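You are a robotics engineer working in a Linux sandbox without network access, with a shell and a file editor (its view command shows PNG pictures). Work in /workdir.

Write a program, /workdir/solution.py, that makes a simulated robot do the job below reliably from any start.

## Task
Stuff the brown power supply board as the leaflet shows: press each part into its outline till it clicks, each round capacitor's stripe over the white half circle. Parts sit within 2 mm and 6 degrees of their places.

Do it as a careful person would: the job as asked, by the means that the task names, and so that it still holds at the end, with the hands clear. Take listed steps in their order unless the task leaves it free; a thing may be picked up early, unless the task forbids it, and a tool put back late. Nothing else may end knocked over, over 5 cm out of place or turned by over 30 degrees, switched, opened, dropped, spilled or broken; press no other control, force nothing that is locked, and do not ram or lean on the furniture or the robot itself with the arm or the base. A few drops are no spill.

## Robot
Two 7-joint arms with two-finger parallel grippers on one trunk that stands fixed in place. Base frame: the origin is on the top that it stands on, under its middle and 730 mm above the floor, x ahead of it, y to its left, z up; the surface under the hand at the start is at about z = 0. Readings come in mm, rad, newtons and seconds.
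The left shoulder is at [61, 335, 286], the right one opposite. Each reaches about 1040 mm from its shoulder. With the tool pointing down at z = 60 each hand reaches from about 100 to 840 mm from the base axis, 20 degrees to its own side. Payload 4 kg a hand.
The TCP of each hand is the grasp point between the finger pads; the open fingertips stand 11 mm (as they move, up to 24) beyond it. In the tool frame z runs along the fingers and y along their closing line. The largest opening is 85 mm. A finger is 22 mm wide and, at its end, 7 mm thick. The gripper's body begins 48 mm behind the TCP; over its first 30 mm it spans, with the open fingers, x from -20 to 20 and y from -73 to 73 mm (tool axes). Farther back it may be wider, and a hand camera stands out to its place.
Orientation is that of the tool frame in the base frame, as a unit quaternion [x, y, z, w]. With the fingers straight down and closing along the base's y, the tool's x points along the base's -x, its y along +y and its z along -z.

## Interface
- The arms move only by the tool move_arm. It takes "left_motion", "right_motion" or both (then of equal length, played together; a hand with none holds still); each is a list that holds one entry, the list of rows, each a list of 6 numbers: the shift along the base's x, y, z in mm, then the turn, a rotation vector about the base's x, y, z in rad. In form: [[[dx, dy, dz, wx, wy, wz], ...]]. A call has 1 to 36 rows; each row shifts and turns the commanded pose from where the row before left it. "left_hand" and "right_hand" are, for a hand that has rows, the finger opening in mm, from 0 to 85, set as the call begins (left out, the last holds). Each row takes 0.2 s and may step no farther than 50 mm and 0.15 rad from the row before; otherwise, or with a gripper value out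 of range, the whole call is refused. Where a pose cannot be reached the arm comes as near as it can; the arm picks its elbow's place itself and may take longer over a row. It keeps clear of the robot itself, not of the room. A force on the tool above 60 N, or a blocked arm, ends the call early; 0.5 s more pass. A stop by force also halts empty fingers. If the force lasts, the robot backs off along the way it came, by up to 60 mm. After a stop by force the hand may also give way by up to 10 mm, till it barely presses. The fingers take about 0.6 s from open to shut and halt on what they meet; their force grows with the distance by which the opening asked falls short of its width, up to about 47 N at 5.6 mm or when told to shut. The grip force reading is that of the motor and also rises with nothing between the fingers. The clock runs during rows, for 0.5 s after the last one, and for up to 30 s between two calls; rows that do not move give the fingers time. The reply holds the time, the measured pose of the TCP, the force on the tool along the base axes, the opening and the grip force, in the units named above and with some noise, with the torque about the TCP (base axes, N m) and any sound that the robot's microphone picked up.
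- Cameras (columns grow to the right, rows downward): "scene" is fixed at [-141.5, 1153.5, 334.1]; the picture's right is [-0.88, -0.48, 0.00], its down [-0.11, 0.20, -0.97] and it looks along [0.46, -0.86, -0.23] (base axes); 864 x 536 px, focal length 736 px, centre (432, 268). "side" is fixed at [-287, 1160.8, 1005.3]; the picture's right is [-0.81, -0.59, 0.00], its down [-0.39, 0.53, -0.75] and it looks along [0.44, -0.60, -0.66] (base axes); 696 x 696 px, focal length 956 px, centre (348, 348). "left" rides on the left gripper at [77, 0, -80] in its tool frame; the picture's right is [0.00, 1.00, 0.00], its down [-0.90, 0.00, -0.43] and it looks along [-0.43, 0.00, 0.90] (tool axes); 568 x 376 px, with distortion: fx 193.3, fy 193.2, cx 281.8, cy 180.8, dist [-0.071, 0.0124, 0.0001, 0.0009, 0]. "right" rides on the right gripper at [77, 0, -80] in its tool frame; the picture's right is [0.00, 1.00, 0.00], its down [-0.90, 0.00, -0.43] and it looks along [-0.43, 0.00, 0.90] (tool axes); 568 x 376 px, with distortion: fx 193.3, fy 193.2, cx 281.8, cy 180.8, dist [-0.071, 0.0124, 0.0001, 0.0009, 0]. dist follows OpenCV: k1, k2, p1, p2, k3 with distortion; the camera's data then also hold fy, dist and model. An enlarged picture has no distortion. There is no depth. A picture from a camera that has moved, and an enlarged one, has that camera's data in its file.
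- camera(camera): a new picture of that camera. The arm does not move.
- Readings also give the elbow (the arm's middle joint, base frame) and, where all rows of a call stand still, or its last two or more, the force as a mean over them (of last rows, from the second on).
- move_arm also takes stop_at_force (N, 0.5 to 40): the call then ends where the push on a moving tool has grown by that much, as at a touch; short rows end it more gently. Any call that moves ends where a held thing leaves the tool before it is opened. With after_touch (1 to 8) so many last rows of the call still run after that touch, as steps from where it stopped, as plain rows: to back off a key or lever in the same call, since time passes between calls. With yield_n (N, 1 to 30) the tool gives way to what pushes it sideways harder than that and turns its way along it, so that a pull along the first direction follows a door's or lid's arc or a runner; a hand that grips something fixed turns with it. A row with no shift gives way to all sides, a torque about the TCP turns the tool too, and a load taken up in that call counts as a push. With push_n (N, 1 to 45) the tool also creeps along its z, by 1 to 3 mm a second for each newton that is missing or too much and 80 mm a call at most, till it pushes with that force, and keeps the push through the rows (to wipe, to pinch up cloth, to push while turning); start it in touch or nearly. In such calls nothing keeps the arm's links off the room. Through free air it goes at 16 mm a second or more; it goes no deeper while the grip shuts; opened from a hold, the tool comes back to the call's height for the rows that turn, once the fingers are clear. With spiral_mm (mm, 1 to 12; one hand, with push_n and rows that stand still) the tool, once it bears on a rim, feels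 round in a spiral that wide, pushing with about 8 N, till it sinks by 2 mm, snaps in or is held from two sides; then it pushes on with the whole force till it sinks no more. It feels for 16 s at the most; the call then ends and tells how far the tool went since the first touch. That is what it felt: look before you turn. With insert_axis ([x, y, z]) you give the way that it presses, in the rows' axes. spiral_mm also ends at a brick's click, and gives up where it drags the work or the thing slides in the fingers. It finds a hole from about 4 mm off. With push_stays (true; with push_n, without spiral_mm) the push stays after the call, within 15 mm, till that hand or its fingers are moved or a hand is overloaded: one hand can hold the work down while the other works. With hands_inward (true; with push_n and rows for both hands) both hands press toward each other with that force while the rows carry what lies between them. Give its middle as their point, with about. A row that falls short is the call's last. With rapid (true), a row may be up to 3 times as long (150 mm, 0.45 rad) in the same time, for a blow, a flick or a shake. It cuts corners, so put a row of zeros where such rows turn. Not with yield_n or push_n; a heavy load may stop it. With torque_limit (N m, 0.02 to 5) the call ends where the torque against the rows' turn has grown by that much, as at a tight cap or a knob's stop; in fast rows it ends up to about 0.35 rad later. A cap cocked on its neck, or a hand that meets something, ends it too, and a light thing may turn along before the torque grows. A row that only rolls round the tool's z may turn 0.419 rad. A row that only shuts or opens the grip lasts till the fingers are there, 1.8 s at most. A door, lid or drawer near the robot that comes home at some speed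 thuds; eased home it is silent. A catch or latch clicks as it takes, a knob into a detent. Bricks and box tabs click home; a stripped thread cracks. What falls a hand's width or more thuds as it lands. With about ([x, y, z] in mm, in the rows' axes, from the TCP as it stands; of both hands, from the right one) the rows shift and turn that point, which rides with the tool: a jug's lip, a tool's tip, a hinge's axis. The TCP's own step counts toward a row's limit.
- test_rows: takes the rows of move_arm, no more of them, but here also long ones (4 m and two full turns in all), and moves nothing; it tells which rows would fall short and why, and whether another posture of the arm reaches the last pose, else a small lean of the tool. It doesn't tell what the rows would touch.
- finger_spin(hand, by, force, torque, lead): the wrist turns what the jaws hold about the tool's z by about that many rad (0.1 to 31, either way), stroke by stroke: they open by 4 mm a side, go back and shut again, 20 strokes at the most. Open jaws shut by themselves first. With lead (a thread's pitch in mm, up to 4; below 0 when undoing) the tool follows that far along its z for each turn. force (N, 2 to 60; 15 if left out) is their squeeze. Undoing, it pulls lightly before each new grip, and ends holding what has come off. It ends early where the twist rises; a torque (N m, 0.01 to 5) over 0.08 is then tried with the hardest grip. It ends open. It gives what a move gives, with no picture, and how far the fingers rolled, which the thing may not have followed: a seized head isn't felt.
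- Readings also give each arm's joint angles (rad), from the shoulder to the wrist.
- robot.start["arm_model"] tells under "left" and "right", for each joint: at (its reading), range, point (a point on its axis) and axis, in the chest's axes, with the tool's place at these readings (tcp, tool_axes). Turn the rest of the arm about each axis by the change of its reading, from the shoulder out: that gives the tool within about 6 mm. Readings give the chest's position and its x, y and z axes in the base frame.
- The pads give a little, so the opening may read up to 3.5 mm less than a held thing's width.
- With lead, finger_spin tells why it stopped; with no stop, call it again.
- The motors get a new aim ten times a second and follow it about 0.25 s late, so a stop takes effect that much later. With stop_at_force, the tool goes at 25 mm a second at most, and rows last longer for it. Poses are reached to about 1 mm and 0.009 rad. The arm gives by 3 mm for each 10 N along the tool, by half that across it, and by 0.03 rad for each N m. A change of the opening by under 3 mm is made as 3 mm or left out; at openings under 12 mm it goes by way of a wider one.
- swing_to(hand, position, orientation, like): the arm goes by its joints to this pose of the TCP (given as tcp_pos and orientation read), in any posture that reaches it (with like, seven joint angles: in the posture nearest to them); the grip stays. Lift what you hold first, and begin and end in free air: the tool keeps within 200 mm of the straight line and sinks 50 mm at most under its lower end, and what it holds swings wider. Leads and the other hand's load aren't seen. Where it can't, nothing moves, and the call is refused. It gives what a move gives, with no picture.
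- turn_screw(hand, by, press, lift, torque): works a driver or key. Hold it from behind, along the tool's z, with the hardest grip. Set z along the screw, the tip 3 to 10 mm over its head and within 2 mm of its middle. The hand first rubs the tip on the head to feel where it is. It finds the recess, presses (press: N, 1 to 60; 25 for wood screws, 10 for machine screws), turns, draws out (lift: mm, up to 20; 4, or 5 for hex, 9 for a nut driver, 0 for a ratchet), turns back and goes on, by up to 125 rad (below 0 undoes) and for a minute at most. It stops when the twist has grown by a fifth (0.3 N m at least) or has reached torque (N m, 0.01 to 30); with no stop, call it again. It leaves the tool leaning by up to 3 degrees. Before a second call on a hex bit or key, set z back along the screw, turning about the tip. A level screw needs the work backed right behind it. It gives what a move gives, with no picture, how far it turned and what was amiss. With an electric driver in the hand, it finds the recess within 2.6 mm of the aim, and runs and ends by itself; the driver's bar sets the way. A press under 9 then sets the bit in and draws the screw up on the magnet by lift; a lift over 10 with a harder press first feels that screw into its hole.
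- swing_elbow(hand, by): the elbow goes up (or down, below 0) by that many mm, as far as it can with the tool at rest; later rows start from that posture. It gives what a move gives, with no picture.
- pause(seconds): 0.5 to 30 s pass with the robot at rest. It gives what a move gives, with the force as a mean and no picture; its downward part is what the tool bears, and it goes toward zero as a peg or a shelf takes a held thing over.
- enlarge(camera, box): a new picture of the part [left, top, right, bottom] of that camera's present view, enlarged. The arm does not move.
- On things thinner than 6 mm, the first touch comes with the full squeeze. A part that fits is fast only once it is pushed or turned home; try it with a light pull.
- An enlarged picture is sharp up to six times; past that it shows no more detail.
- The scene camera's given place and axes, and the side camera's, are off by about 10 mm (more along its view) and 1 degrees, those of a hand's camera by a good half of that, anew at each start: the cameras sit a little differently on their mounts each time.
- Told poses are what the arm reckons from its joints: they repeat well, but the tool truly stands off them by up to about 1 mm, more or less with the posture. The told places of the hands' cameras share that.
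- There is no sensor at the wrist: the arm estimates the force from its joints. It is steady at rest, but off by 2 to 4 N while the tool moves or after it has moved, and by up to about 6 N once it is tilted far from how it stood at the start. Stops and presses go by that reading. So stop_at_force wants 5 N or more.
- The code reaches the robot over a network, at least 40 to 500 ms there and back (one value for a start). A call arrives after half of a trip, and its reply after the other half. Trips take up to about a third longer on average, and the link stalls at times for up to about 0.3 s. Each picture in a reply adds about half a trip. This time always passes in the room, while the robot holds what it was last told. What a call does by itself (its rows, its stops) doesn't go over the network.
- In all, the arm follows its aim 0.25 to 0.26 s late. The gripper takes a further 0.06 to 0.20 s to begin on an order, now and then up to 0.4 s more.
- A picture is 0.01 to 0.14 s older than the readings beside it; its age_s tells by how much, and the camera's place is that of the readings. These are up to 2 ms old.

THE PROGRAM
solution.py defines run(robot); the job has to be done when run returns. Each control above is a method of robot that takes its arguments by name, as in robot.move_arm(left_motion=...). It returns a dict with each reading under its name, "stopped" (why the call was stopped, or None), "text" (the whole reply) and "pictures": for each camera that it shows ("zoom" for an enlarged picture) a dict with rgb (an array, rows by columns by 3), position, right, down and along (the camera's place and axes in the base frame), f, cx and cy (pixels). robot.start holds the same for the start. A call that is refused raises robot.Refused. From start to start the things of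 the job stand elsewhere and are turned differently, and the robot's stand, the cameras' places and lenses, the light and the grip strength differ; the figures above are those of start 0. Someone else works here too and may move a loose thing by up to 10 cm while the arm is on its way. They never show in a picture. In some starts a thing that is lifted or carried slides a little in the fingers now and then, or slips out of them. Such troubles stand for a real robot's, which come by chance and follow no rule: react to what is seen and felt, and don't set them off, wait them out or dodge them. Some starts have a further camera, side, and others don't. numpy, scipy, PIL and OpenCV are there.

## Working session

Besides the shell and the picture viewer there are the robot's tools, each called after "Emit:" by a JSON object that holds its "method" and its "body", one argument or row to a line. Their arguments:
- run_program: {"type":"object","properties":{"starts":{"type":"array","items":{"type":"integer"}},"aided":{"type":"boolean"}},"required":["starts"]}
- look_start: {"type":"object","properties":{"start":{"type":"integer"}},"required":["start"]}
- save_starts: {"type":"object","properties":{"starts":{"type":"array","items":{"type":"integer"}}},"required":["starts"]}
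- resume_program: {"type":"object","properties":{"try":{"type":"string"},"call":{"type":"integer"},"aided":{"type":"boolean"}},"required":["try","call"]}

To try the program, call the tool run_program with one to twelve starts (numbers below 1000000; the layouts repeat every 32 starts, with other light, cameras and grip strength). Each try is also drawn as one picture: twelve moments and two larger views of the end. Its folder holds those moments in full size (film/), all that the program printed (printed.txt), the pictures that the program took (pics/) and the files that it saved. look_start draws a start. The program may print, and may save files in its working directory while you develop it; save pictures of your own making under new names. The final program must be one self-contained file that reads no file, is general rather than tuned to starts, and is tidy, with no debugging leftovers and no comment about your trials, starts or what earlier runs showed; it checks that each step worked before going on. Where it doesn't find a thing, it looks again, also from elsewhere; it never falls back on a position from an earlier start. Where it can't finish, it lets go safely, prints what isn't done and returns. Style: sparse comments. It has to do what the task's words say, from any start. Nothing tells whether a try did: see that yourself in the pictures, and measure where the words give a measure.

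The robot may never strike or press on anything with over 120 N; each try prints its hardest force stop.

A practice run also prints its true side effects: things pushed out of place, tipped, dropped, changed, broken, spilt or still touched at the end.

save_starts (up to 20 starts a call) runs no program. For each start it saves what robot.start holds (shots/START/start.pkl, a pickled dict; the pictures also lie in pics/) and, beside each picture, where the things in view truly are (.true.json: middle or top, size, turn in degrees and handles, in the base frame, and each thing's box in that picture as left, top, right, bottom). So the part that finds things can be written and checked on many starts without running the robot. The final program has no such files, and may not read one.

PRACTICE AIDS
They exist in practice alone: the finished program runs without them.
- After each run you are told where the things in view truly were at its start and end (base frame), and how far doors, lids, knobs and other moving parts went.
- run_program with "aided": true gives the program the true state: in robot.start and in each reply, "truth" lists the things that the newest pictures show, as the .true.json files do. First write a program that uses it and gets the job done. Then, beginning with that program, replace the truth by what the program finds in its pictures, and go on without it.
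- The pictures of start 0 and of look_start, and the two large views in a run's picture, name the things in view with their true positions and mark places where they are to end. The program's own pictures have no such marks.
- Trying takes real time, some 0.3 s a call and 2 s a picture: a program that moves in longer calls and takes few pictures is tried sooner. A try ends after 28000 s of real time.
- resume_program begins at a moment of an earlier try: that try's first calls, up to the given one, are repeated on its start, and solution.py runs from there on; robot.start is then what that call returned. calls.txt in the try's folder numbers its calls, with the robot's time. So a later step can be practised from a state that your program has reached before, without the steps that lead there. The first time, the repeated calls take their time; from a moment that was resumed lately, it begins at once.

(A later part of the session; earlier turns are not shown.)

View /workdir/tmp/a.png

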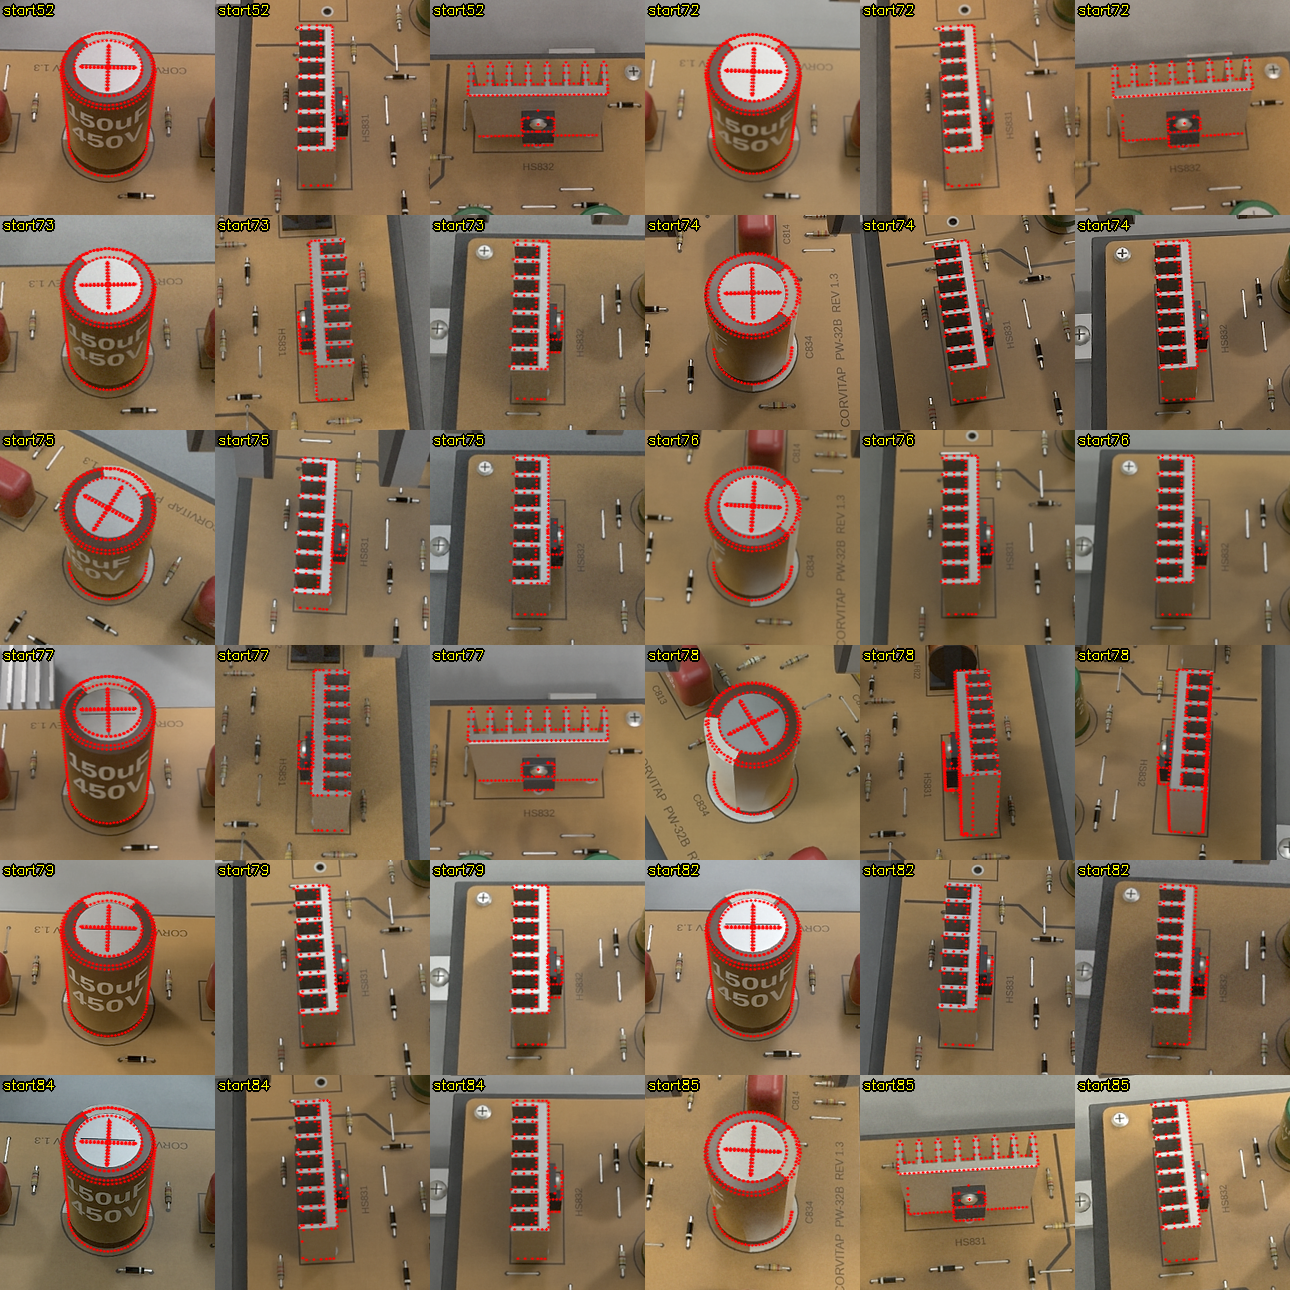

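```bash
cd /workdir && for r in 039_start74 036_start53; do echo "--- $r"; grep -oE "stopped[^;]*;" runs/$r/trace.txt | sed -E 's/[0-9]+/N/g; s/(left|right) hand//' | sort | uniq -c; done; grep -n -B5 -A3 -E "stopped[^;]*(too|exceed|over|limit|block)" runs/039_start74/trace.txt runs/036_start53/trace.txt | cut -c1-330; awk '/TROUBLE 1837/{print p3; print p2; print p1; print} {p3=p2;p2=p1;p1=$0}' runs/039_start74/log.txt | cut -c1-220
```

```text
--- 039_start74
      4 stopped (): the held thing left the tool;
      6 stopped in row N (): it sank and bears again, or is held from two sides;
     16 stopped in row N (): the force on the tool changed by as much as was asked;
      1 stopped in row N (): the force on the tool passed its limit at N N (the readings are from after the stop);
      2 stopped in row N (): the held thing left the tool;
--- 036_start53
     18 stopped in row N (): it sank and bears again, or is held from two sides;
      4 stopped in row N (): the force on the tool changed by as much as was asked;
      1 stopped in row N (): the force on the tool passed its limit at N N (the readings are from after the stop);
runs/039_start74/trace.txt-331-486 971.4 move_arm left 6 [ 4.55 31.82 31.5   0.    0.    0.  ] {} [339.4, 8.8, 225.2] [1.1, 1.5, -0.4] 38.9 None []
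runs/039_start74/trace.txt-332-489 978.9 swing_to left 1 [0 0 0 0 0 0] {} [290.0, 542.6, 236.5] [2.8, 0.7, -1.5] 38.9 None []
runs/039_start74/trace.txt-333-490 984.2 swing_to right 1 [0 0 0 0 0 0] {} [261.3, 112.2, 131.5] [0.9, -0.2, -1.6] 9.6 None []
runs/039_start74/trace.txt-334-492 987.9 move_arm right 4 [ -0.3    0.11 -42.85  -0.    -0.01   0.  ] {'stop_at_force': 14} [260.5, 112.9, 88.3] [1.1, 0.0, -0.6] 9.6 None []
runs/039_start74/trace.txt-335-493 989.9 move_arm right 7 [  0.5   -0.59 -21.65  -0.     0.01   0.  ] {'stop_at_force': 7} [261.2, 111.8, 67.1] [-0.2, 0.2, -0.9] 9.6 None []
runs/039_start74/trace.txt:336:494 991.3 move_arm right 7 [-0.2   0.51 -5.45  0.01 -0.   -0.01] {'stop_at_force': 5} [261.3, 112.1, 65.8] [-0.1, -0.2, -0.4] 9.6 stopped in row 4 (right hand): the force on the tool changed by as much as was asked; the commanded pose now lies on the row's line, as far along as the tool got []
runs/039_start74/trace.txt-337-495 992.3 move_arm right 2 [-0.3   0.21  0.85  0.01 -0.   -0.01] {} [260.7, 112.8, 66.8] [0.6, 0.1, -0.3] 9.6 None []
runs/039_start74/trace.txt-338-496 1009.5 move_arm right 2 [0. 0. 0. 0. 0. 0.] {'push_n': 4, 'spiral_mm': 3, 'insert_axis': [0, 0, -1]} [260.7, 113.1, 62.2] [-6.1, 1.4, 2.6] 9.6 None ['the right tool went since the first touch: [0.0, 0.0, -3.5]']
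runs/039_start74/trace.txt-339-497 1010.9 move_arm right 4 [ 0.   0.  -2.2  0.   0.   0. ] {} [260.7, 113.0, 62.0] [-5.5, -0.1, 6.3] 9.6 None []
--
runs/039_start74/trace.txt-371-539 1090.1 swing_to left 1 [0 0 0 0 0 0] {} [290.4, 542.9, 236.7] [1.9, 0.8, -0.5] 23.3 None []
runs/039_start74/trace.txt-372-540 1095.3 swing_to right 1 [0 0 0 0 0 0] {} [409.3, 51.6, 146.4] [0.7, -0.1, -1.4] 14.4 None []
runs/039_start74/trace.txt-373-541 1100.4 swing_to right 1 [0 0 0 0 0 0] {} [375.6, 316.8, 133.5] [0.7, -0.1, -0.7] 14.4 None []
runs/039_start74/trace.txt-374-543 1103.4 move_arm right 4 [ -0.11  -0.15 -42.84   0.     0.    -0.  ] {'stop_at_force': 14} [375.6, 316.4, 90.4] [0.3, -0.1, -1.0] 14.4 None []
runs/039_start74/trace.txt-375-544 1105.4 move_arm right 7 [ -0.11   0.25 -21.74   0.    -0.    -0.  ] {'stop_at_force': 7} [375.5, 316.8, 68.9] [0.6, 0.6, -1.4] 14.4 None []
runs/039_start74/trace.txt:376:545 1107.2 move_arm right 7 [-0.01 -0.15 -5.24 -0.   -0.    0.  ] {'stop_at_force': 5} [376.1, 317.2, 68.1] [1.3, 0.8, -1.3] 14.4 stopped in row 6 (right hand): the force on the tool changed by as much as was asked; the commanded pose now lies on the row's line, as far along as the tool got []
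runs/039_start74/trace.txt-377-546 1108.2 move_arm right 2 [-0.61 -0.55  0.56 -0.    0.    0.  ] {} [374.9, 316.6, 68.9] [1.9, 0.6, -2.1] 14.4 None []
runs/039_start74/trace.txt-378-547 1111.0 move_arm right 2 [0. 0. 0. 0. 0. 0.] {'push_n': 4, 'spiral_mm': 3, 'insert_axis': [0, 0, -1]} [376.4, 317.4, 64.4] [3.2, 1.7, -0.4] 14.4 stopped in row 2 (right hand): it sank and bears again, or is held from two sides; the commanded pose is now the measured one ['the right tool went sin
runs/039_start74/trace.txt-379-548 1112.0 move_arm right 2 [0. 0. 0. 0. 0. 0.] {} [376.5, 317.4, 64.4] [2.9, 1.3, -1.3] 14.4 None []
--
runs/039_start74/trace.txt-407-582 1178.0 move_arm left 7 [ 4.59 31.59 31.72  0.    0.    0.  ] {} [339.3, 5.9, 227.3] [-0.6, 1.5, -0.3] 31.7 None []
runs/039_start74/trace.txt-408-585 1182.5 swing_to left 1 [0 0 0 0 0 0] {} [290.2, 543.2, 236.4] [3.1, 2.7, 0.9] 31.7 None []
runs/039_start74/trace.txt-409-586 1187.6 swing_to right 1 [0 0 0 0 0 0] {} [268.9, 311.9, 139.0] [1.0, 0.3, -0.9] 12.0 None []
runs/039_start74/trace.txt-410-588 1190.5 move_arm right 4 [  0.22  -0.59 -42.81  -0.    -0.     0.  ] {'stop_at_force': 14} [269.1, 310.3, 95.9] [0.5, 1.1, -0.2] 12.0 None []
runs/039_start74/trace.txt-411-589 1192.5 move_arm right 7 [  0.02   1.01 -21.71   0.     0.    -0.  ] {'stop_at_force': 7} [269.7, 311.2, 74.3] [0.9, 0.5, -1.9] 12.0 None []
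runs/039_start74/trace.txt:412:590 1194.4 move_arm right 7 [-0.58  0.11 -5.11 -0.    0.    0.  ] {'stop_at_force': 5} [269.0, 312.2, 72.7] [0.9, -0.1, -1.7] 12.0 stopped in row 6 (right hand): the force on the tool changed by as much as was asked; the commanded pose now lies on the row's line, as far along as the tool got []
runs/039_start74/trace.txt-413-591 1195.4 move_arm right 2 [ 0.12 -0.89  1.49 -0.    0.    0.  ] {} [269.0, 311.8, 73.9] [0.8, 0.4, -2.1] 12.0 None []
runs/039_start74/trace.txt-414-592 1213.1 move_arm right 2 [0. 0. 0. 0. 0. 0.] {'push_n': 4, 'spiral_mm': 3, 'insert_axis': [0, 0, -1]} [269.7, 311.8, 69.5] [1.4, -0.7, 4.7] 12.0 None ['the right tool went since the first touch: [0.4, 0.3, -0.1]']
runs/039_start74/trace.txt-415-593 1214.5 move_arm right 4 [ 0.   0.  -2.2  0.   0.   0. ] {} [269.6, 311.9, 69.4] [1.8, -1.4, 7.1] 12.0 None []
--
runs/039_start74/trace.txt-430-610 1242.2 swing_to right 1 [0 0 0 0 0 0] {} [514.4, -70.4, 218.4] [0.4, 0.9, -1.0] 16.8 None []
runs/039_start74/trace.txt-431-611 1244.8 swing_to right 1 [0 0 0 0 0 0] {} [366.0, -398.5, 236.6] [1.5, 0.7, -2.1] 16.8 None []
runs/039_start74/trace.txt-432-612 1248.1 swing_to left 1 [0 0 0 0 0 0] {} [434.6, 257.9, 159.5] [2.2, 1.6, -0.2] 22.8 None []
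runs/039_start74/trace.txt-433-613 1251.6 swing_to left 1 [0 0 0 0 0 0] {} [300.3, -20.2, 96.9] [2.0, 2.0, 0.4] 22.8 None []
runs/039_start74/trace.txt-434-614 1254.7 move_arm left 4 [ -0.13  -0.21 -43.95   0.    -0.     0.  ] {'stop_at_force': 14} [299.3, -21.1, 52.3] [1.1, 2.7, 0.2] 22.8 None []
runs/039_start74/trace.txt:435:615 1256.8 move_arm left 8 [  0.87   0.69 -29.35  -0.01   0.     0.  ] {'stop_at_force': 7} [300.3, -20.5, 26.9] [2.5, 1.2, 0.9] 22.8 stopped in row 8 (left hand): the force on the tool changed by as much as was asked; the commanded pose now lies on the row's line, as far along as the tool got []
runs/039_start74/trace.txt-436-616 1257.8 move_arm left 2 [0. 0. 1. 0. 0. 0.] {} [300.4, -20.4, 27.7] [1.9, 1.9, 0.1] 22.8 None []
runs/039_start74/trace.txt-437-617 1259.4 move_arm left 4 [0. 0. 0. 0. 0. 0.] {'left_hand': 34.8} [300.4, -20.4, 27.7] [1.9, 1.9, 0.1] 34.8 None []
runs/039_start74/trace.txt-438-618 1261.2 move_arm left 6 [ 0.    0.   97.05  0.    0.    0.  ] {} [299.8, -20.1, 124.8] [1.7, 1.5, 0.4] 34.8 None []
--
runs/039_start74/trace.txt-546-752 1521.1 move_arm right 5 [ 12.48 -15.98  14.62   0.     0.     0.  ] {} [353.1, -95.8, 190.2] [-0.3, 0.7, -1.3] 34.8 None []
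runs/039_start74/trace.txt-547-753 1523.1 move_arm right 7 [ 22.38 -28.82  26.33   0.     0.     0.  ] {} [374.3, -124.5, 215.8] [-0.4, -0.2, -0.1] 34.8 None []
runs/039_start74/trace.txt-548-756 1529.8 swing_to left 1 [0 0 0 0 0 0] {} [327.1, 275.6, 136.0] [2.6, 3.4, -1.3] 12.0 None []
runs/039_start74/trace.txt-549-758 1532.7 move_arm left 4 [ -0.07   0.36 -42.19   0.    -0.    -0.  ] {'stop_at_force': 14} [326.8, 276.2, 93.9] [2.8, 1.2, 0.9] 12.0 None []
runs/039_start74/trace.txt-550-759 1534.7 move_arm left 7 [  0.23  -0.24 -22.09  -0.     0.    -0.  ] {'stop_at_force': 7} [326.8, 276.5, 71.8] [2.0, 0.8, -0.8] 12.0 None []
runs/039_start74/trace.txt:551:760 1536.2 move_arm left 7 [ 0.23 -0.54 -4.99 -0.    0.   -0.  ] {'stop_at_force': 5} [327.4, 276.3, 69.5] [1.5, 1.3, -0.6] 12.0 stopped in row 4 (left hand): the force on the tool changed by as much as was asked; the commanded pose now lies on the row's line, as far along as the tool got []
runs/039_start74/trace.txt-552-761 1537.2 move_arm left 2 [-0.37 -0.34  2.31  0.   -0.   -0.  ] {} [326.5, 275.7, 72.0] [1.7, 1.3, -0.3] 12.0 None []
runs/039_start74/trace.txt-553-762 1544.0 move_arm left 2 [0. 0. 0. 0. 0. 0.] {'push_n': 4, 'spiral_mm': 3, 'insert_axis': [0, 0, -1]} [327.7, 275.4, 67.5] [1.4, 3.8, 2.2] 12.0 stopped in row 2 (left hand): it sank and bears again, or is held from two sides; the commanded pose is now the measured one ['the left tool went since t
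runs/039_start74/trace.txt-554-763 1545.3 move_arm left 4 [ 0.   0.  -2.2  0.   0.   0. ] {} [328.1, 275.2, 67.2] [0.5, 3.2, 7.1] 12.0 None []
--
runs/039_start74/trace.txt-600-821 1650.9 move_arm right 5 [ 0.  0. 25.  0.  0.  0.] {'stop_at_force': 10} [205.2, 359.9, 58.4] [-0.4, 0.2, -2.4] 25.9 None []
runs/039_start74/trace.txt-601-822 1652.5 move_arm right 5 [ 0.    0.   73.43  0.    0.    0.  ] {} [205.3, 359.8, 131.8] [0.0, -0.7, -0.4] 25.9 None []
runs/039_start74/trace.txt-602-823 1655.4 swing_to right 1 [0 0 0 0 0 0] {} [318.5, 205.2, 172.4] [-0.4, 0.0, -1.6] 25.9 None []
runs/039_start74/trace.txt-603-824 1658.5 swing_to right 1 [0 0 0 0 0 0] {} [299.9, -37.5, 102.9] [1.6, 0.1, -1.7] 25.9 None []
runs/039_start74/trace.txt-604-825 1661.2 move_arm right 4 [  0.13  -0.37 -44.23  -0.    -0.     0.  ] {'stop_at_force': 14} [300.0, -38.4, 58.5] [1.6, 0.3, -0.8] 25.9 None []
runs/039_start74/trace.txt:605:826 1663.2 move_arm right 8 [  0.03   0.53 -29.83  -0.01   0.    -0.01] {'stop_at_force': 7} [300.5, -37.9, 32.7] [0.1, 0.4, -1.1] 25.9 stopped in row 7 (right hand): the force on the tool changed by as much as was asked; the commanded pose now lies on the row's line, as far along as the tool got [
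runs/039_start74/trace.txt-606-827 1664.2 move_arm right 2 [0. 0. 1. 0. 0. 0.] {} [300.6, -38.1, 33.7] [0.3, 0.0, -2.1] 25.9 None []
runs/039_start74/trace.txt-607-828 1665.8 move_arm right 4 [0. 0. 0. 0. 0. 0.] {'right_hand': 37.9} [300.6, -38.1, 33.7] [0.3, -0.1, -1.9] 37.7 None []
runs/039_start74/trace.txt-608-829 1667.7 move_arm right 6 [ 0.    0.   98.13  0.    0.    0.  ] {} [300.5, -38.6, 131.5] [0.5, -0.2, -1.7] 37.7 None []
--
runs/039_start74/trace.txt-641-870 1751.8 move_arm right 6 [ 24.39 -32.49  19.36   0.     0.     0.  ] {} [378.4, -124.0, 203.8] [-0.2, -0.6, -2.0] 24.5 None []
runs/039_start74/trace.txt-642-873 1755.5 swing_to left 1 [0 0 0 0 0 0] {} [299.4, 52.5, 176.2] [1.3, 4.9, -1.1] 16.1 None []
runs/039_start74/trace.txt-643-874 1757.6 swing_to left 1 [0 0 0 0 0 0] {} [338.8, 107.4, 140.0] [2.5, 2.2, -2.1] 16.1 None []
runs/039_start74/trace.txt-644-876 1760.7 move_arm left 4 [  0.18  -0.04 -42.72  -0.    -0.     0.  ] {'stop_at_force': 14} [338.7, 107.2, 97.1] [1.6, 1.7, -0.8] 16.1 None []
runs/039_start74/trace.txt-645-877 1762.7 move_arm left 7 [  0.28   0.16 -21.82  -0.    -0.    -0.  ] {'stop_at_force': 7} [339.2, 107.3, 75.1] [2.0, 3.1, -0.1] 16.1 None []
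runs/039_start74/trace.txt:646:878 1764.2 move_arm left 7 [-0.22  0.06 -4.82  0.    0.01 -0.  ] {'stop_at_force': 5} [339.3, 106.8, 73.0] [1.5, 3.6, -1.5] 16.1 stopped in row 4 (left hand): the force on the tool changed by as much as was asked; the commanded pose now lies on the row's line, as far along as the tool got []
runs/039_start74/trace.txt-647-879 1765.2 move_arm left 2 [-0.32  0.56  2.28  0.    0.    0.  ] {} [339.7, 108.2, 75.2] [1.5, 3.2, -1.3] 16.1 None []
runs/039_start74/trace.txt-648-880 1768.6 move_arm left 2 [0. 0. 0. 0. 0. 0.] {'push_n': 4, 'spiral_mm': 3, 'insert_axis': [0, 0, -1]} [338.9, 106.8, 69.6] [0.6, 1.7, -0.4] 16.1 stopped in row 2 (left hand): it sank and bears again, or is held from two sides; the commanded pose is now the measured one ['the left tool went since 
runs/039_start74/trace.txt-649-881 1769.6 move_arm left 2 [0. 0. 0. 0. 0. 0.] {} [338.9, 106.8, 69.6] [0.8, 2.2, -0.8] 16.1 None []
--
runs/039_start74/trace.txt-654-887 1785.9 swing_to right 1 [0 0 0 0 0 0] {} [382.8, -58.0, 100.6] [1.2, -0.9, -2.3] 36.5 None []
runs/039_start74/trace.txt-655-888 1788.7 swing_to right 1 [0 0 0 0 0 0] {} [370.0, 254.1, 173.6] [1.0, -0.1, -1.5] 36.5 None []
runs/039_start74/trace.txt-656-889 1789.8 swing_to right 1 [0 0 0 0 0 0] {} [369.7, 254.0, 123.6] [0.4, 0.8, -1.1] 36.5 None []
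runs/039_start74/trace.txt-657-890 1790.9 pause left 1 [0 0 0 0 0 0] {'seconds': 0.5} [290.7, 543.0, 236.8] [0.1, 1.8, 0.0] 21.1 None []
runs/039_start74/trace.txt-658-892 1795.1 move_arm right 5 [ 34.45   5.09 -61.13  -0.01  -0.     0.  ] {'stop_at_force': 14} [405.0, 259.2, 62.0] [0.8, 0.8, -1.9] 36.5 None []
runs/039_start74/trace.txt:659:893 1796.9 move_arm right 8 [ 14.37   1.05 -25.02  -0.     0.    -0.  ] {'stop_at_force': 7} [412.2, 260.9, 50.0] [0.3, 0.2, -1.1] 36.5 stopped in row 6 (right hand): the force on the tool changed by as much as was asked; the commanded pose now lies on the row's line, as far along as the tool got [
runs/039_start74/trace.txt-660-894 1797.9 move_arm right 2 [-0.5  -0.05  0.87  0.    0.    0.  ] {} [411.8, 259.5, 49.8] [-0.1, 0.4, -0.8] 36.5 None []
runs/039_start74/trace.txt-661-895 1799.3 move_arm right 4 [0. 0. 0. 0. 0. 0.] {'right_hand': 36.031959533691406} [411.8, 259.7, 49.8] [0.0, 0.4, -1.0] 36.5 None []
runs/039_start74/trace.txt-662-896 1801.3 move_arm right 7 [-42.49  -3.89  74.01   0.     0.     0.  ] {} [368.9, 256.3, 124.0] [1.7, -0.2, -2.3] 36.5 None []
--
runs/039_start74/trace.txt-718-972 1958.4 move_arm right 9 [ 14.72   1.68 -26.45   0.01  -0.     0.  ] {'stop_at_force': 7} [419.7, 259.6, 37.0] [1.7, 0.7, 0.3] 36.5 None []
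runs/039_start74/trace.txt-719-973 1960.4 move_arm right 6 [0. 0. 0. 0. 0. 0.] {'right_hand': 0.0} [419.2, 259.7, 36.9] [1.1, 0.5, -0.3] 26.4 None []
runs/039_start74/trace.txt-720-974 1962.0 move_arm right 5 [ 0.  0. 25.  0.  0.  0.] {'stop_at_force': 10} [419.4, 259.8, 61.7] [1.6, 0.2, -1.9] 26.4 None []
runs/039_start74/trace.txt-721-975 1963.7 move_arm right 5 [ 0.    0.   70.18  0.    0.    0.  ] {} [419.0, 260.1, 131.4] [0.7, 1.1, -2.1] 26.4 None []
runs/039_start74/trace.txt-722-976 1965.5 swing_to right 1 [0 0 0 0 0 0] {} [383.6, 110.2, 157.7] [1.1, 0.6, -1.5] 26.4 None []
runs/039_start74/trace.txt:723:977 1967.9 swing_to right 1 [0 0 0 0 0 0] {} [311.0, -23.7, 104.0] [0.9, -0.1, -0.8] 0.0 stopped (right hand): the held thing left the tool; the commanded pose is now the measured one []
runs/039_start74/trace.txt-724-978 1969.1 move_arm right 3 [ 0.    0.   27.88  0.    0.    0.  ] {} [311.3, -23.7, 132.2] [1.3, -0.3, -1.6] 0.0 None []
runs/039_start74/trace.txt-725-979 1971.5 swing_to right 1 [0 0 0 0 0 0] {} [223.8, -5.0, 303.5] [0.7, 0.5, -1.0] 0.0 None []
runs/039_start74/trace.txt-726-980 1972.6 pause left 1 [0 0 0 0 0 0] {'seconds': 0.5} [290.2, 542.6, 235.9] [2.2, 2.7, -0.5] 21.1 None []
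--
runs/039_start74/trace.txt-754-1020 2054.0 move_arm right 6 [0. 0. 0. 0. 0. 0.] {'right_hand': 0.0} [331.0, -87.6, 194.0] [-0.6, -0.8, -0.7] 16.1 None []
< truncated lines 102-185 >
... 7} [269.8, 188.9, 76.9] [-0.5, 0.1, -1.4] 8.4 None []
runs/039_start74/trace.txt:1132:1507 3018.9 move_arm right 7 [-0.6  -0.38 -5.23  0.01  0.    0.  ] {'stop_at_force': 5} [270.2, 188.2, 74.0] [-1.2, -0.5, 1.0] 0.0 stopped in row 7 (right hand): the force on the tool passed its limit at 66 N (the readings are from after the stop); the commanded pose is now the measured one ['hear
runs/039_start74/trace.txt:1133:1508 3019.8 move_arm right 5 [ 0.   0.  61.6  0.   0.   0. ] {} [269.2, 188.5, 101.7] [-1.0, 0.0, -1.7] 0.0 stopped in row 2 (right hand): the held thing left the tool; the commanded pose is now the measured one []
runs/039_start74/trace.txt-1134-1509 3021.9 swing_to right 1 [0 0 0 0 0 0] {} [298.3, 134.5, 303.5] [-1.6, 0.0, -1.8] 0.0 None []
runs/039_start74/trace.txt-1135-1510 3023.0 pause left 1 [0 0 0 0 0 0] {'seconds': 0.5} [290.1, 542.6, 236.3] [3.4, 2.3, -1.9] 29.5 None []
runs/039_start74/trace.txt-1136-1515 3026.5 swing_to right 1 [0 0 0 0 0 0] {} [252.0, 130.7, 129.4] [-1.5, 0.4, -0.9] 0.0 None []
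--
runs/039_start74/trace.txt-1146-1528 3052.8 swing_to right 1 [0 0 0 0 0 0] {} [268.3, 189.1, 139.4] [-0.8, -0.1, -1.1] 16.8 None []
runs/039_start74/trace.txt-1147-1529 3053.9 pause left 1 [0 0 0 0 0 0] {'seconds': 0.5} [290.6, 542.6, 235.8] [2.9, 0.2, -1.0] 29.5 None []
runs/039_start74/trace.txt-1148-1531 3056.7 move_arm right 4 [  0.07   0.34 -39.86  -0.     0.    -0.  ] {'stop_at_force': 14} [268.3, 189.3, 99.8] [0.2, -1.0, -1.0] 16.8 None []
runs/039_start74/trace.txt-1149-1532 3059.1 move_arm right 9 [  0.44   0.   -30.06  -0.     0.    -0.  ] {'stop_at_force': 7} [269.6, 189.5, 69.8] [-1.3, 0.1, -1.3] 16.8 None []
runs/039_start74/trace.txt-1150-1533 3061.3 move_arm right 6 [0. 0. 0. 0. 0. 0.] {'right_hand': 0.0} [269.3, 189.6, 70.0] [-2.7, 0.0, -1.2] 8.4 None []
runs/039_start74/trace.txt:1151:1534 3062.5 move_arm right 5 [ 0.  0. 25.  0.  0.  0.] {'stop_at_force': 10} [270.2, 190.9, 73.8] [-0.6, 1.0, 2.1] 8.4 stopped in row 3 (right hand): the force on the tool changed by as much as was asked; the commanded pose now lies on the row's line, as far along as the tool got ['heard: pop']
runs/039_start74/trace.txt-1152-1535 3064.1 move_arm right 5 [ 0.  0. 25. -0.  0.  0.] {'stop_at_force': 10} [269.3, 189.1, 95.3] [-0.5, -0.7, -2.3] 8.4 None []
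runs/039_start74/trace.txt-1153-1536 3065.5 move_arm right 4 [ 0.   0.  40.3  0.   0.   0. ] {} [269.5, 189.9, 135.6] [-0.6, -0.8, -2.5] 8.4 None []
runs/039_start74/trace.txt-1154-1537 3067.8 swing_to right 1 [0 0 0 0 0 0] {} [330.3, -60.2, 180.6] [-0.8, -0.6, -3.4] 8.4 None []
--
runs/039_start74/trace.txt-1173-1560 3111.5 pause left 1 [0 0 0 0 0 0] {'seconds': 0.5} [454.6, -46.0, 98.6] [2.5, 3.8, -1.4] 33.6 None []
runs/039_start74/trace.txt-1174-1562 3114.4 move_arm left 4 [  0.3   -0.37 -40.4    0.    -0.    -0.  ] {'stop_at_force': 14} [455.5, -45.9, 58.0] [-0.3, 3.8, 0.0] 33.6 None []
runs/039_start74/trace.txt-1175-1563 3116.7 move_arm left 8 [ -0.61  -0.37 -29.8   -0.     0.    -0.  ] {'stop_at_force': 7} [454.6, -47.0, 27.7] [4.2, 3.2, -1.1] 33.6 None []
runs/039_start74/trace.txt-1176-1564 3118.7 move_arm left 6 [0. 0. 0. 0. 0. 0.] {'left_hand': 0.0} [454.7, -47.1, 27.9] [4.5, 3.1, -0.4] 24.7 None []
runs/039_start74/trace.txt-1177-1565 3120.2 move_arm left 5 [ 0.  0. 25.  0.  0.  0.] {'stop_at_force': 10} [454.8, -47.1, 53.1] [2.4, 2.3, -1.5] 24.7 None []
runs/039_start74/trace.txt:1178:1566 3122.1 move_arm left 6 [ 0.   0.  82.5  0.   0.   0. ] {} [454.7, -46.7, 135.7] [2.7, 2.2, -1.8] 0.0 stopped in row 6 (left hand): the held thing left the tool; the commanded pose is now the measured one []
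runs/039_start74/trace.txt-1179-1567 3124.4 swing_to left 1 [0 0 0 0 0 0] {} [399.5, 41.3, 307.6] [1.3, 2.2, -3.2] 0.0 None []
runs/039_start74/trace.txt-1180-1568 3125.5 pause left 1 [0 0 0 0 0 0] {'seconds': 0.5} [399.8, 41.1, 307.5] [1.4, 2.1, -3.1] 0.0 None []
runs/039_start74/trace.txt-1181-1573 3129.1 swing_to left 1 [0 0 0 0 0 0] {} [427.4, 95.0, 103.3] [2.6, 0.4, 0.6] 0.0 None []
--
runs/039_start74/trace.txt-1234-1640 3267.6 move_arm left 6 [0. 0. 0. 0. 0. 0.] {'left_hand': 0.0} [249.3, -244.6, 36.3] [1.0, 1.4, -1.3] 40.1 None []
runs/039_start74/trace.txt-1235-1641 3269.2 move_arm left 5 [ 0.  0. 25.  0.  0.  0.] {'stop_at_force': 10} [249.4, -244.4, 60.6] [2.1, 0.9, -1.1] 40.1 None []
runs/039_start74/trace.txt-1236-1642 3271.0 move_arm left 6 [ 0.    0.   85.02  0.    0.    0.  ] {} [249.5, -244.3, 146.5] [1.4, 2.5, -3.3] 40.1 None []
runs/039_start74/trace.txt-1237-1643 3275.2 swing_to left 1 [0 0 0 0 0 0] {} [378.7, -44.4, 128.8] [1.1, 2.7, -2.0] 40.1 None []
runs/039_start74/trace.txt-1238-1644 3279.1 move_arm left 5 [ -0.35  -0.29 -74.08  -0.    -0.     0.  ] {'stop_at_force': 14} [377.6, -44.6, 54.3] [2.4, 2.0, -1.9] 40.1 None []
runs/039_start74/trace.txt:1239:1645 3281.3 move_arm left 8 [  0.75  -0.09 -29.58  -0.    -0.    -0.01] {'stop_at_force': 7} [378.6, -44.8, 28.4] [0.1, 0.6, -0.7] 40.1 stopped in row 8 (left hand): the force on the tool changed by as much as was asked; the commanded pose now lies on the row's line, as far along as the tool got [
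runs/039_start74/trace.txt-1240-1646 3282.3 move_arm left 2 [0. 0. 1. 0. 0. 0.] {} [378.4, -44.8, 29.5] [1.4, 1.3, -2.0] 40.1 None []
runs/039_start74/trace.txt-1241-1647 3283.9 move_arm left 4 [0. 0. 0. 0. 0. 0.] {'left_hand': 52.1} [378.4, -44.8, 29.4] [1.5, 1.1, -2.0] 52.8 None []
runs/039_start74/trace.txt-1242-1648 3285.9 move_arm left 7 [  0.     0.   116.22   0.     0.     0.  ] {} [378.5, -44.1, 146.1] [1.7, -0.4, -2.7] 52.8 None []
--
runs/039_start74/trace.txt-1300-1719 3447.6 move_arm left 6 [0. 0. 0. 0. 0. 0.] {'left_hand': 0.0} [447.5, 294.5, 27.8] [3.2, 1.5, -1.1] 31.9 None []
runs/039_start74/trace.txt-1301-1720 3449.2 move_arm left 5 [ 0.  0. 25.  0.  0.  0.] {'stop_at_force': 10} [446.9, 295.0, 52.9] [3.6, 3.1, -3.7] 31.9 None []
runs/039_start74/trace.txt-1302-1721 3451.1 move_arm left 6 [ 0.    0.   92.72  0.    0.    0.  ] {} [447.2, 294.9, 146.0] [2.7, 2.4, -0.3] 31.9 None []
runs/039_start74/trace.txt-1303-1722 3453.9 swing_to left 1 [0 0 0 0 0 0] {} [398.6, -40.8, 127.4] [3.3, 2.5, -1.0] 31.9 None []
runs/039_start74/trace.txt-1304-1723 3457.9 move_arm left 5 [  0.12   0.59 -73.71  -0.     0.    -0.  ] {'stop_at_force': 14} [398.6, -39.9, 53.6] [3.0, 0.3, -1.2] 31.9 None []
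runs/039_start74/trace.txt:1305:1724 3460.0 move_arm left 8 [  0.12  -0.31 -29.91  -0.     0.    -0.  ] {'stop_at_force': 7} [398.9, -39.9, 27.6] [3.9, 1.8, -0.4] 31.9 stopped in row 8 (left hand): the force on the tool changed by as much as was asked; the commanded pose now lies on the row's line, as far along as the tool got [
runs/039_start74/trace.txt-1306-1725 3461.0 move_arm left 2 [0. 0. 1. 0. 0. 0.] {} [399.3, -40.1, 28.7] [3.4, 2.0, -2.0] 31.9 None []
runs/039_start74/trace.txt-1307-1726 3462.6 move_arm left 4 [0. 0. 0. 0. 0. 0.] {'left_hand': 43.9} [399.3, -40.1, 28.7] [3.3, 1.9, -1.7] 43.7 None []
runs/039_start74/trace.txt-1308-1727 3464.6 move_arm left 7 [  0.     0.   116.92   0.     0.     0.  ] {} [399.1, -39.6, 146.3] [1.9, 1.3, -1.4] 43.7 None []
--
runs/036_start53/trace.txt-361-518 1084.9 move_arm right 6 [0. 0. 0. 0. 0. 0.] {'right_hand': 0.0} [78.2, 58.5, 27.1] [0.4, -2.3, 0.7] 14.4 None []
runs/036_start53/trace.txt-362-519 1086.5 move_arm right 5 [ 0.  0. 25.  0.  0.  0.] {'stop_at_force': 10} [78.2, 57.8, 52.2] [2.2, -0.9, 0.0] 14.4 None []
runs/036_start53/trace.txt-363-520 1088.2 move_arm right 5 [ 0.    0.   68.59  0.    0.    0.  ] {} [78.0, 58.6, 120.2] [-0.5, 1.6, -0.2] 14.4 None []
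runs/036_start53/trace.txt-364-521 1090.9 swing_to right 1 [0 0 0 0 0 0] {} [390.2, -103.5, 110.7] [0.1, 0.3, 1.9] 14.4 None []
runs/036_start53/trace.txt-365-522 1093.7 move_arm right 4 [ -0.7    0.46 -44.27  -0.     0.    -0.  ] {'stop_at_force': 14} [388.7, -102.6, 66.6] [3.5, -2.5, 3.6] 14.4 None []
runs/036_start53/trace.txt:366:523 1096.0 move_arm right 9 [  0.8   -0.44 -30.17  -0.     0.    -0.  ] {'stop_at_force': 7} [389.2, -102.6, 41.2] [1.0, 1.0, 1.6] 14.4 stopped in row 8 (right hand): the force on the tool changed by as much as was asked; the commanded pose now lies on the row's line, as far along as the tool got [
runs/036_start53/trace.txt-367-524 1097.0 move_arm right 2 [0. 0. 1. 0. 0. 0.] {} [389.1, -102.5, 42.0] [1.3, 1.7, 0.4] 14.4 None []
runs/036_start53/trace.txt-368-525 1098.7 move_arm right 4 [0. 0. 0. 0. 0. 0.] {'right_hand': 26.4} [389.1, -102.5, 41.9] [1.3, 1.7, 0.4] 26.2 None []
runs/036_start53/trace.txt-369-526 1100.3 move_arm right 5 [ 0.    0.   78.89  0.    0.    0.  ] {} [389.2, -102.4, 121.2] [2.2, 1.9, -1.0] 26.2 None []
--
runs/036_start53/trace.txt-455-635 1334.8 swing_to right 1 [0 0 0 0 0 0] {} [209.8, 378.1, 159.0] [1.4, -0.1, -2.0] 0.0 None []
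runs/036_start53/trace.txt-456-636 1336.5 swing_to right 1 [0 0 0 0 0 0] {} [188.5, 404.7, 110.5] [0.4, -1.8, -0.6] 0.0 None []
runs/036_start53/trace.txt-457-637 1339.3 move_arm right 4 [  0.04  -0.42 -45.55  -0.    -0.     0.  ] {'stop_at_force': 14} [188.5, 403.9, 64.2] [-1.3, 0.7, 2.4] 0.0 None []
runs/036_start53/trace.txt-458-638 1341.6 move_arm right 8 [  0.04   0.38 -29.25   0.01   0.    -0.01] {'stop_at_force': 7} [189.3, 405.0, 39.2] [-0.1, -2.9, 6.6] 0.0 None []
runs/036_start53/trace.txt-459-639 1343.0 move_arm right 4 [0. 0. 0. 0. 0. 0.] {'push_n': 7} [189.3, 404.9, 39.2] [0.2, -1.1, 5.5] 0.0 None []
runs/036_start53/trace.txt:460:640 1344.9 move_arm right 12 [-29.54  -5.21  -0.     0.     0.     0.  ] {'push_n': 7, 'stop_at_force': 20} [181.0, 404.8, 39.4] [2.9, 1.0, 3.7] 0.0 stopped in row 6 (right hand): the force on the tool passed its limit at 60 N (the readings are from after the stop); the commanded pose is now the me
runs/036_start53/trace.txt-461-641 1346.7 move_arm right 6 [ 0.    0.   84.96  0.    0.    0.  ] {} [179.3, 404.5, 123.9] [1.4, 1.0, 1.3] 0.0 None []
runs/036_start53/trace.txt-462-642 1351.0 swing_to right 1 [0 0 0 0 0 0] {} [513.8, -19.7, 207.7] [1.9, -0.5, 2.7] 0.0 None []
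runs/036_start53/trace.txt-463-643 1355.3 swing_to right 1 [0 0 0 0 0 0] {} [366.0, -398.4, 236.1] [1.5, 1.8, 1.1] 0.0 None []
--
runs/036_start53/trace.txt-500-687 1466.3 move_arm left 5 [-5.28  9.15 22.66  0.    0.    0.  ] {'stop_at_force': 10} [180.7, 420.1, 50.5] [0.4, -2.2, -1.0] 23.2 None []
runs/036_start53/trace.txt-501-688 1468.0 move_arm left 5 [ 0.    0.   73.86  0.    0.    0.  ] {} [181.1, 419.9, 124.5] [1.3, -2.5, -1.0] 23.2 None []
runs/036_start53/trace.txt-502-689 1471.7 swing_to left 1 [0 0 0 0 0 0] {} [394.8, 280.0, 165.9] [1.2, -1.2, -0.6] 23.2 None []
runs/036_start53/trace.txt-503-690 1475.5 swing_to left 1 [0 0 0 0 0 0] {} [385.0, -91.8, 108.4] [0.2, -0.8, -0.6] 23.2 None []
runs/036_start53/trace.txt-504-691 1478.3 move_arm left 4 [  0.49   0.53 -42.94   0.     0.    -0.  ] {'stop_at_force': 14} [385.7, -90.6, 66.6] [0.5, -1.9, 0.8] 23.2 None []
runs/036_start53/trace.txt:505:692 1480.6 move_arm left 9 [ -0.21  -0.67 -31.14  -0.01  -0.     0.01] {'stop_at_force': 7} [386.9, -90.7, 40.9] [0.9, -1.9, 0.8] 23.2 stopped in row 8 (left hand): the force on the tool changed by as much as was asked; the commanded pose now lies on the row's line, as far along as the tool got []
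runs/036_start53/trace.txt-506-693 1481.6 move_arm left 2 [0. 0. 1. 0. 0. 0.] {} [386.8, -90.8, 42.0] [0.4, -2.3, -0.8] 23.2 None []
runs/036_start53/trace.txt-507-694 1483.3 move_arm left 4 [0. 0. 0. 0. 0. 0.] {'left_hand': 35.2} [386.8, -90.8, 42.0] [0.6, -2.3, -0.9] 35.0 None []
runs/036_start53/trace.txt-508-695 1485.1 move_arm left 6 [ 0.    0.   82.36  0.    0.    0.  ] {} [386.5, -90.8, 124.6] [-0.9, -1.6, -0.2] 35.0 None []
--
runs/036_start53/trace.txt-709-947 2016.2 move_arm left 5 [ 0.    0.   72.46  0.    0.    0.  ] {} [402.0, 397.5, 130.7] [0.1, -1.3, -1.2] 25.8 None []
runs/036_start53/trace.txt-710-948 2020.4 swing_to right 1 [0 0 0 0 0 0] {} [366.1, -398.5, 235.5] [1.2, 0.1, -1.6] 20.5 None []
runs/036_start53/trace.txt-711-949 2022.8 swing_to left 1 [0 0 0 0 0 0] {} [466.2, 164.2, 176.6] [0.1, -0.3, -0.4] 25.8 None []
runs/036_start53/trace.txt-712-950 2025.1 swing_to left 1 [0 0 0 0 0 0] {} [355.3, -97.4, 115.9] [1.4, -0.6, 0.0] 25.8 None []
runs/036_start53/trace.txt-713-951 2027.9 move_arm left 4 [  0.65   0.07 -43.59   0.     0.    -0.  ] {'stop_at_force': 14} [356.6, -97.4, 72.8] [-0.3, -1.4, 0.2] 25.8 None []
runs/036_start53/trace.txt:714:952 2030.2 move_arm left 9 [ -0.65   0.07 -30.49   0.     0.    -0.  ] {'stop_at_force': 7} [356.2, -97.3, 47.7] [-0.8, -1.8, 1.9] 25.8 stopped in row 8 (left hand): the force on the tool changed by as much as was asked; the commanded pose now lies on the row's line, as far along as the tool got []
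runs/036_start53/trace.txt-715-953 2031.2 move_arm left 2 [0. 0. 1. 0. 0. 0.] {} [356.2, -97.2, 48.5] [-0.7, -1.7, 1.1] 25.8 None []
runs/036_start53/trace.txt-716-954 2032.9 move_arm left 4 [0. 0. 0. 0. 0. 0.] {'left_hand': 37.8} [356.2, -97.2, 48.5] [-0.7, -1.6, 0.8] 38.0 None []
runs/036_start53/trace.txt-717-955 2034.7 move_arm left 6 [ 0.    0.   82.86  0.    0.    0.  ] {} [355.9, -97.0, 131.4] [0.6, -1.9, -1.4] 38.0 None []
--
runs/036_start53/trace.txt-1060-1389 2989.6 move_arm left 6 [ 0.   0.  93.6  0.   0.   0. ] {} [128.5, 423.4, 144.9] [0.4, -1.5, 0.1] 39.9 None []
runs/036_start53/trace.txt-1061-1390 2994.0 swing_to right 1 [0 0 0 0 0 0] {} [366.2, -398.8, 235.4] [2.7, 0.4, 2.4] 48.6 None []
runs/036_start53/trace.txt-1062-1391 2996.0 swing_to left 1 [0 0 0 0 0 0] {} [331.6, 332.8, 185.9] [-0.9, -0.9, 1.4] 39.9 None []
runs/036_start53/trace.txt-1063-1392 2998.7 swing_to left 1 [0 0 0 0 0 0] {} [355.1, 15.9, 127.4] [0.3, -2.7, 0.3] 39.9 None []
runs/036_start53/trace.txt-1064-1393 3002.9 move_arm left 5 [ -0.04  -0.98 -74.69   0.    -0.     0.  ] {'stop_at_force': 14} [355.6, 14.8, 52.2] [0.7, -3.4, 1.9] 39.9 None []
runs/036_start53/trace.txt:1065:1394 3005.1 move_arm left 8 [ -0.54   0.12 -29.49   0.    -0.     0.  ] {'stop_at_force': 7} [354.6, 14.8, 26.6] [0.7, -2.7, 1.7] 39.9 stopped in row 7 (left hand): the force on the tool changed by as much as was asked; the commanded pose now lies on the row's line, as far along as the tool got []
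runs/036_start53/trace.txt-1066-1395 3006.9 move_arm left 2 [0. 0. 1. 0. 0. 0.] {} [354.5, 14.8, 27.6] [0.7, -2.7, 0.4] 39.9 None []
runs/036_start53/trace.txt-1067-1396 3008.5 move_arm left 4 [0. 0. 0. 0. 0. 0.] {'left_hand': 51.9} [354.6, 14.1, 27.5] [0.7, -2.7, 0.5] 51.7 None []
runs/036_start53/trace.txt-1068-1397 3010.6 move_arm left 7 [  0.    0.  117.7   0.    0.    0. ] {} [354.5, 14.2, 145.3] [0.2, -3.3, -0.3] 51.7 None []
hover score 1.05 [-0.41  0.93 -0.06] 0.4 #891
approach right [  7.17  -0.65 -13.02] 0.18 [ 0.3  0.2 -1.1] True
inspect revisit ['green'] [422.66 259.59   8.  ] green score 0.83 lead 0.17 3 [422.55 259.97   8.02] [ 0.98 -0.18  0.  ] 1837
TROUBLE 1837 the fingers met something
```

```bash
cd /workdir && cp solution.py tmp/solution_039_debug.py && rm -rf tmp/src_039 && cp -r src tmp/src_039 && python3 dev/final.py tmp/final.py; wc tmp/final.py; cat dev/final.py dev/final_subs.py
```

```text
2149 lines, longest 145
  2149  14836 117049 tmp/final.py
import glob,re,ast,sys
s=''.join(open(f).read() for f in sorted(glob.glob('/workdir/src/[a-z]_*.py')))
drop=re.compile(r"\s*(debug\(|trace\(|record\(|keep\(|dump\(|_TAG\[0\] =|for _k, _v in|last = tries)")
s=''.join(l for l in s.splitlines(True) if not drop.match(l))
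def sub(a,b):
    global s
    assert s.count(a)==1,(s.count(a),a); s=s.replace(a,b)
exec(open('/workdir/dev/final_subs.py').read())
t=ast.parse(s)
for bad in ('debug','trace','_TAG','versus','_time','pickle','open(','.label'): assert bad not in s,bad
# unused names
for f in [n for n in ast.walk(t) if isinstance(n,ast.FunctionDef)]:
    st={n.id for n in ast.walk(f) if isinstance(n,ast.Name) and isinstance(n.ctx,ast.Store)}|{a.arg for a in f.args.args}|{h.name for h in ast.walk(f) if isinstance(h,ast.ExceptHandler) and h.name}
    ld={n.id for n in ast.walk(f) if isinstance(n,ast.Name) and isinstance(n.ctx,ast.Load)}
    if st-ld-{'_','self'}: print('unused in',f.name,st-ld-{'_','self'})
names=[n.name for n in ast.walk(t) if isinstance(n,(ast.FunctionDef,ast.ClassDef))]+[n.id for a in t.body if isinstance(a,ast.Assign) for n in ast.walk(a) if isinstance(n,ast.Name) and isinstance(n.ctx,ast.Store)]
for n in set(names):
    if len(re.findall(r'\b%s\b'%n,s))<2: print('never used',n)
for a in {n.attr for n in ast.walk(t) if isinstance(n,ast.Attribute) and isinstance(n.ctx,ast.Store)}-{n.attr for n in ast.walk(t) if isinstance(n,ast.Attribute) and isinstance(n.ctx,ast.Load)}: print('attr never read',a)
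open(sys.argv[1],'w').write(s); print(len(s.splitlines()),'lines, longest',max(map(len,s.splitlines())))
sub('''            except self.robot.Refused as refusal:
''','''            except self.robot.Refused:
''')
sub('''            except Trouble as trouble:
                continue
            rig.call''','''            except Trouble:
                continue
            rig.call''')
sub('''            try:
                if not self.inspect(keys + sorted(set(lacking) - set(keys)) * (len(lacking) < 3), place):
                    self.barren.append((key, place))
            except Trouble as trouble:
                continue
''','''            with suppress(Trouble):
                if not self.inspect(keys + sorted(set(lacking) - set(keys)) * (len(lacking) < 3), place):
                    self.barren.append((key, place))
''')
sub('''            except (Trouble, rig.robot.Refused) as trouble:
        raise Hopeless(f'a {kind.name} could not be seated')''','''            except (Trouble, rig.robot.Refused) as trouble:
                reason = trouble
        raise Hopeless(f'a {kind.name} could not be seated ({reason})')''')
sub('''    result = least_squares(errors, np.zeros(len(prior)), max_nfev=12)
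    return unpack(result.x)[:2]''','''    return unpack(least_squares(errors, np.zeros(len(prior)), max_nfev=12).x)[:2]''')
sub('''        seen = self.bench.track([view], part, (1.5, 0.4, 0.3, 1, 2.5, 1), axes)[0]
        return seen''','''        return self.bench.track([view], part, (1.5, 0.4, 0.3, 1, 2.5, 1), axes)[0]''')
```

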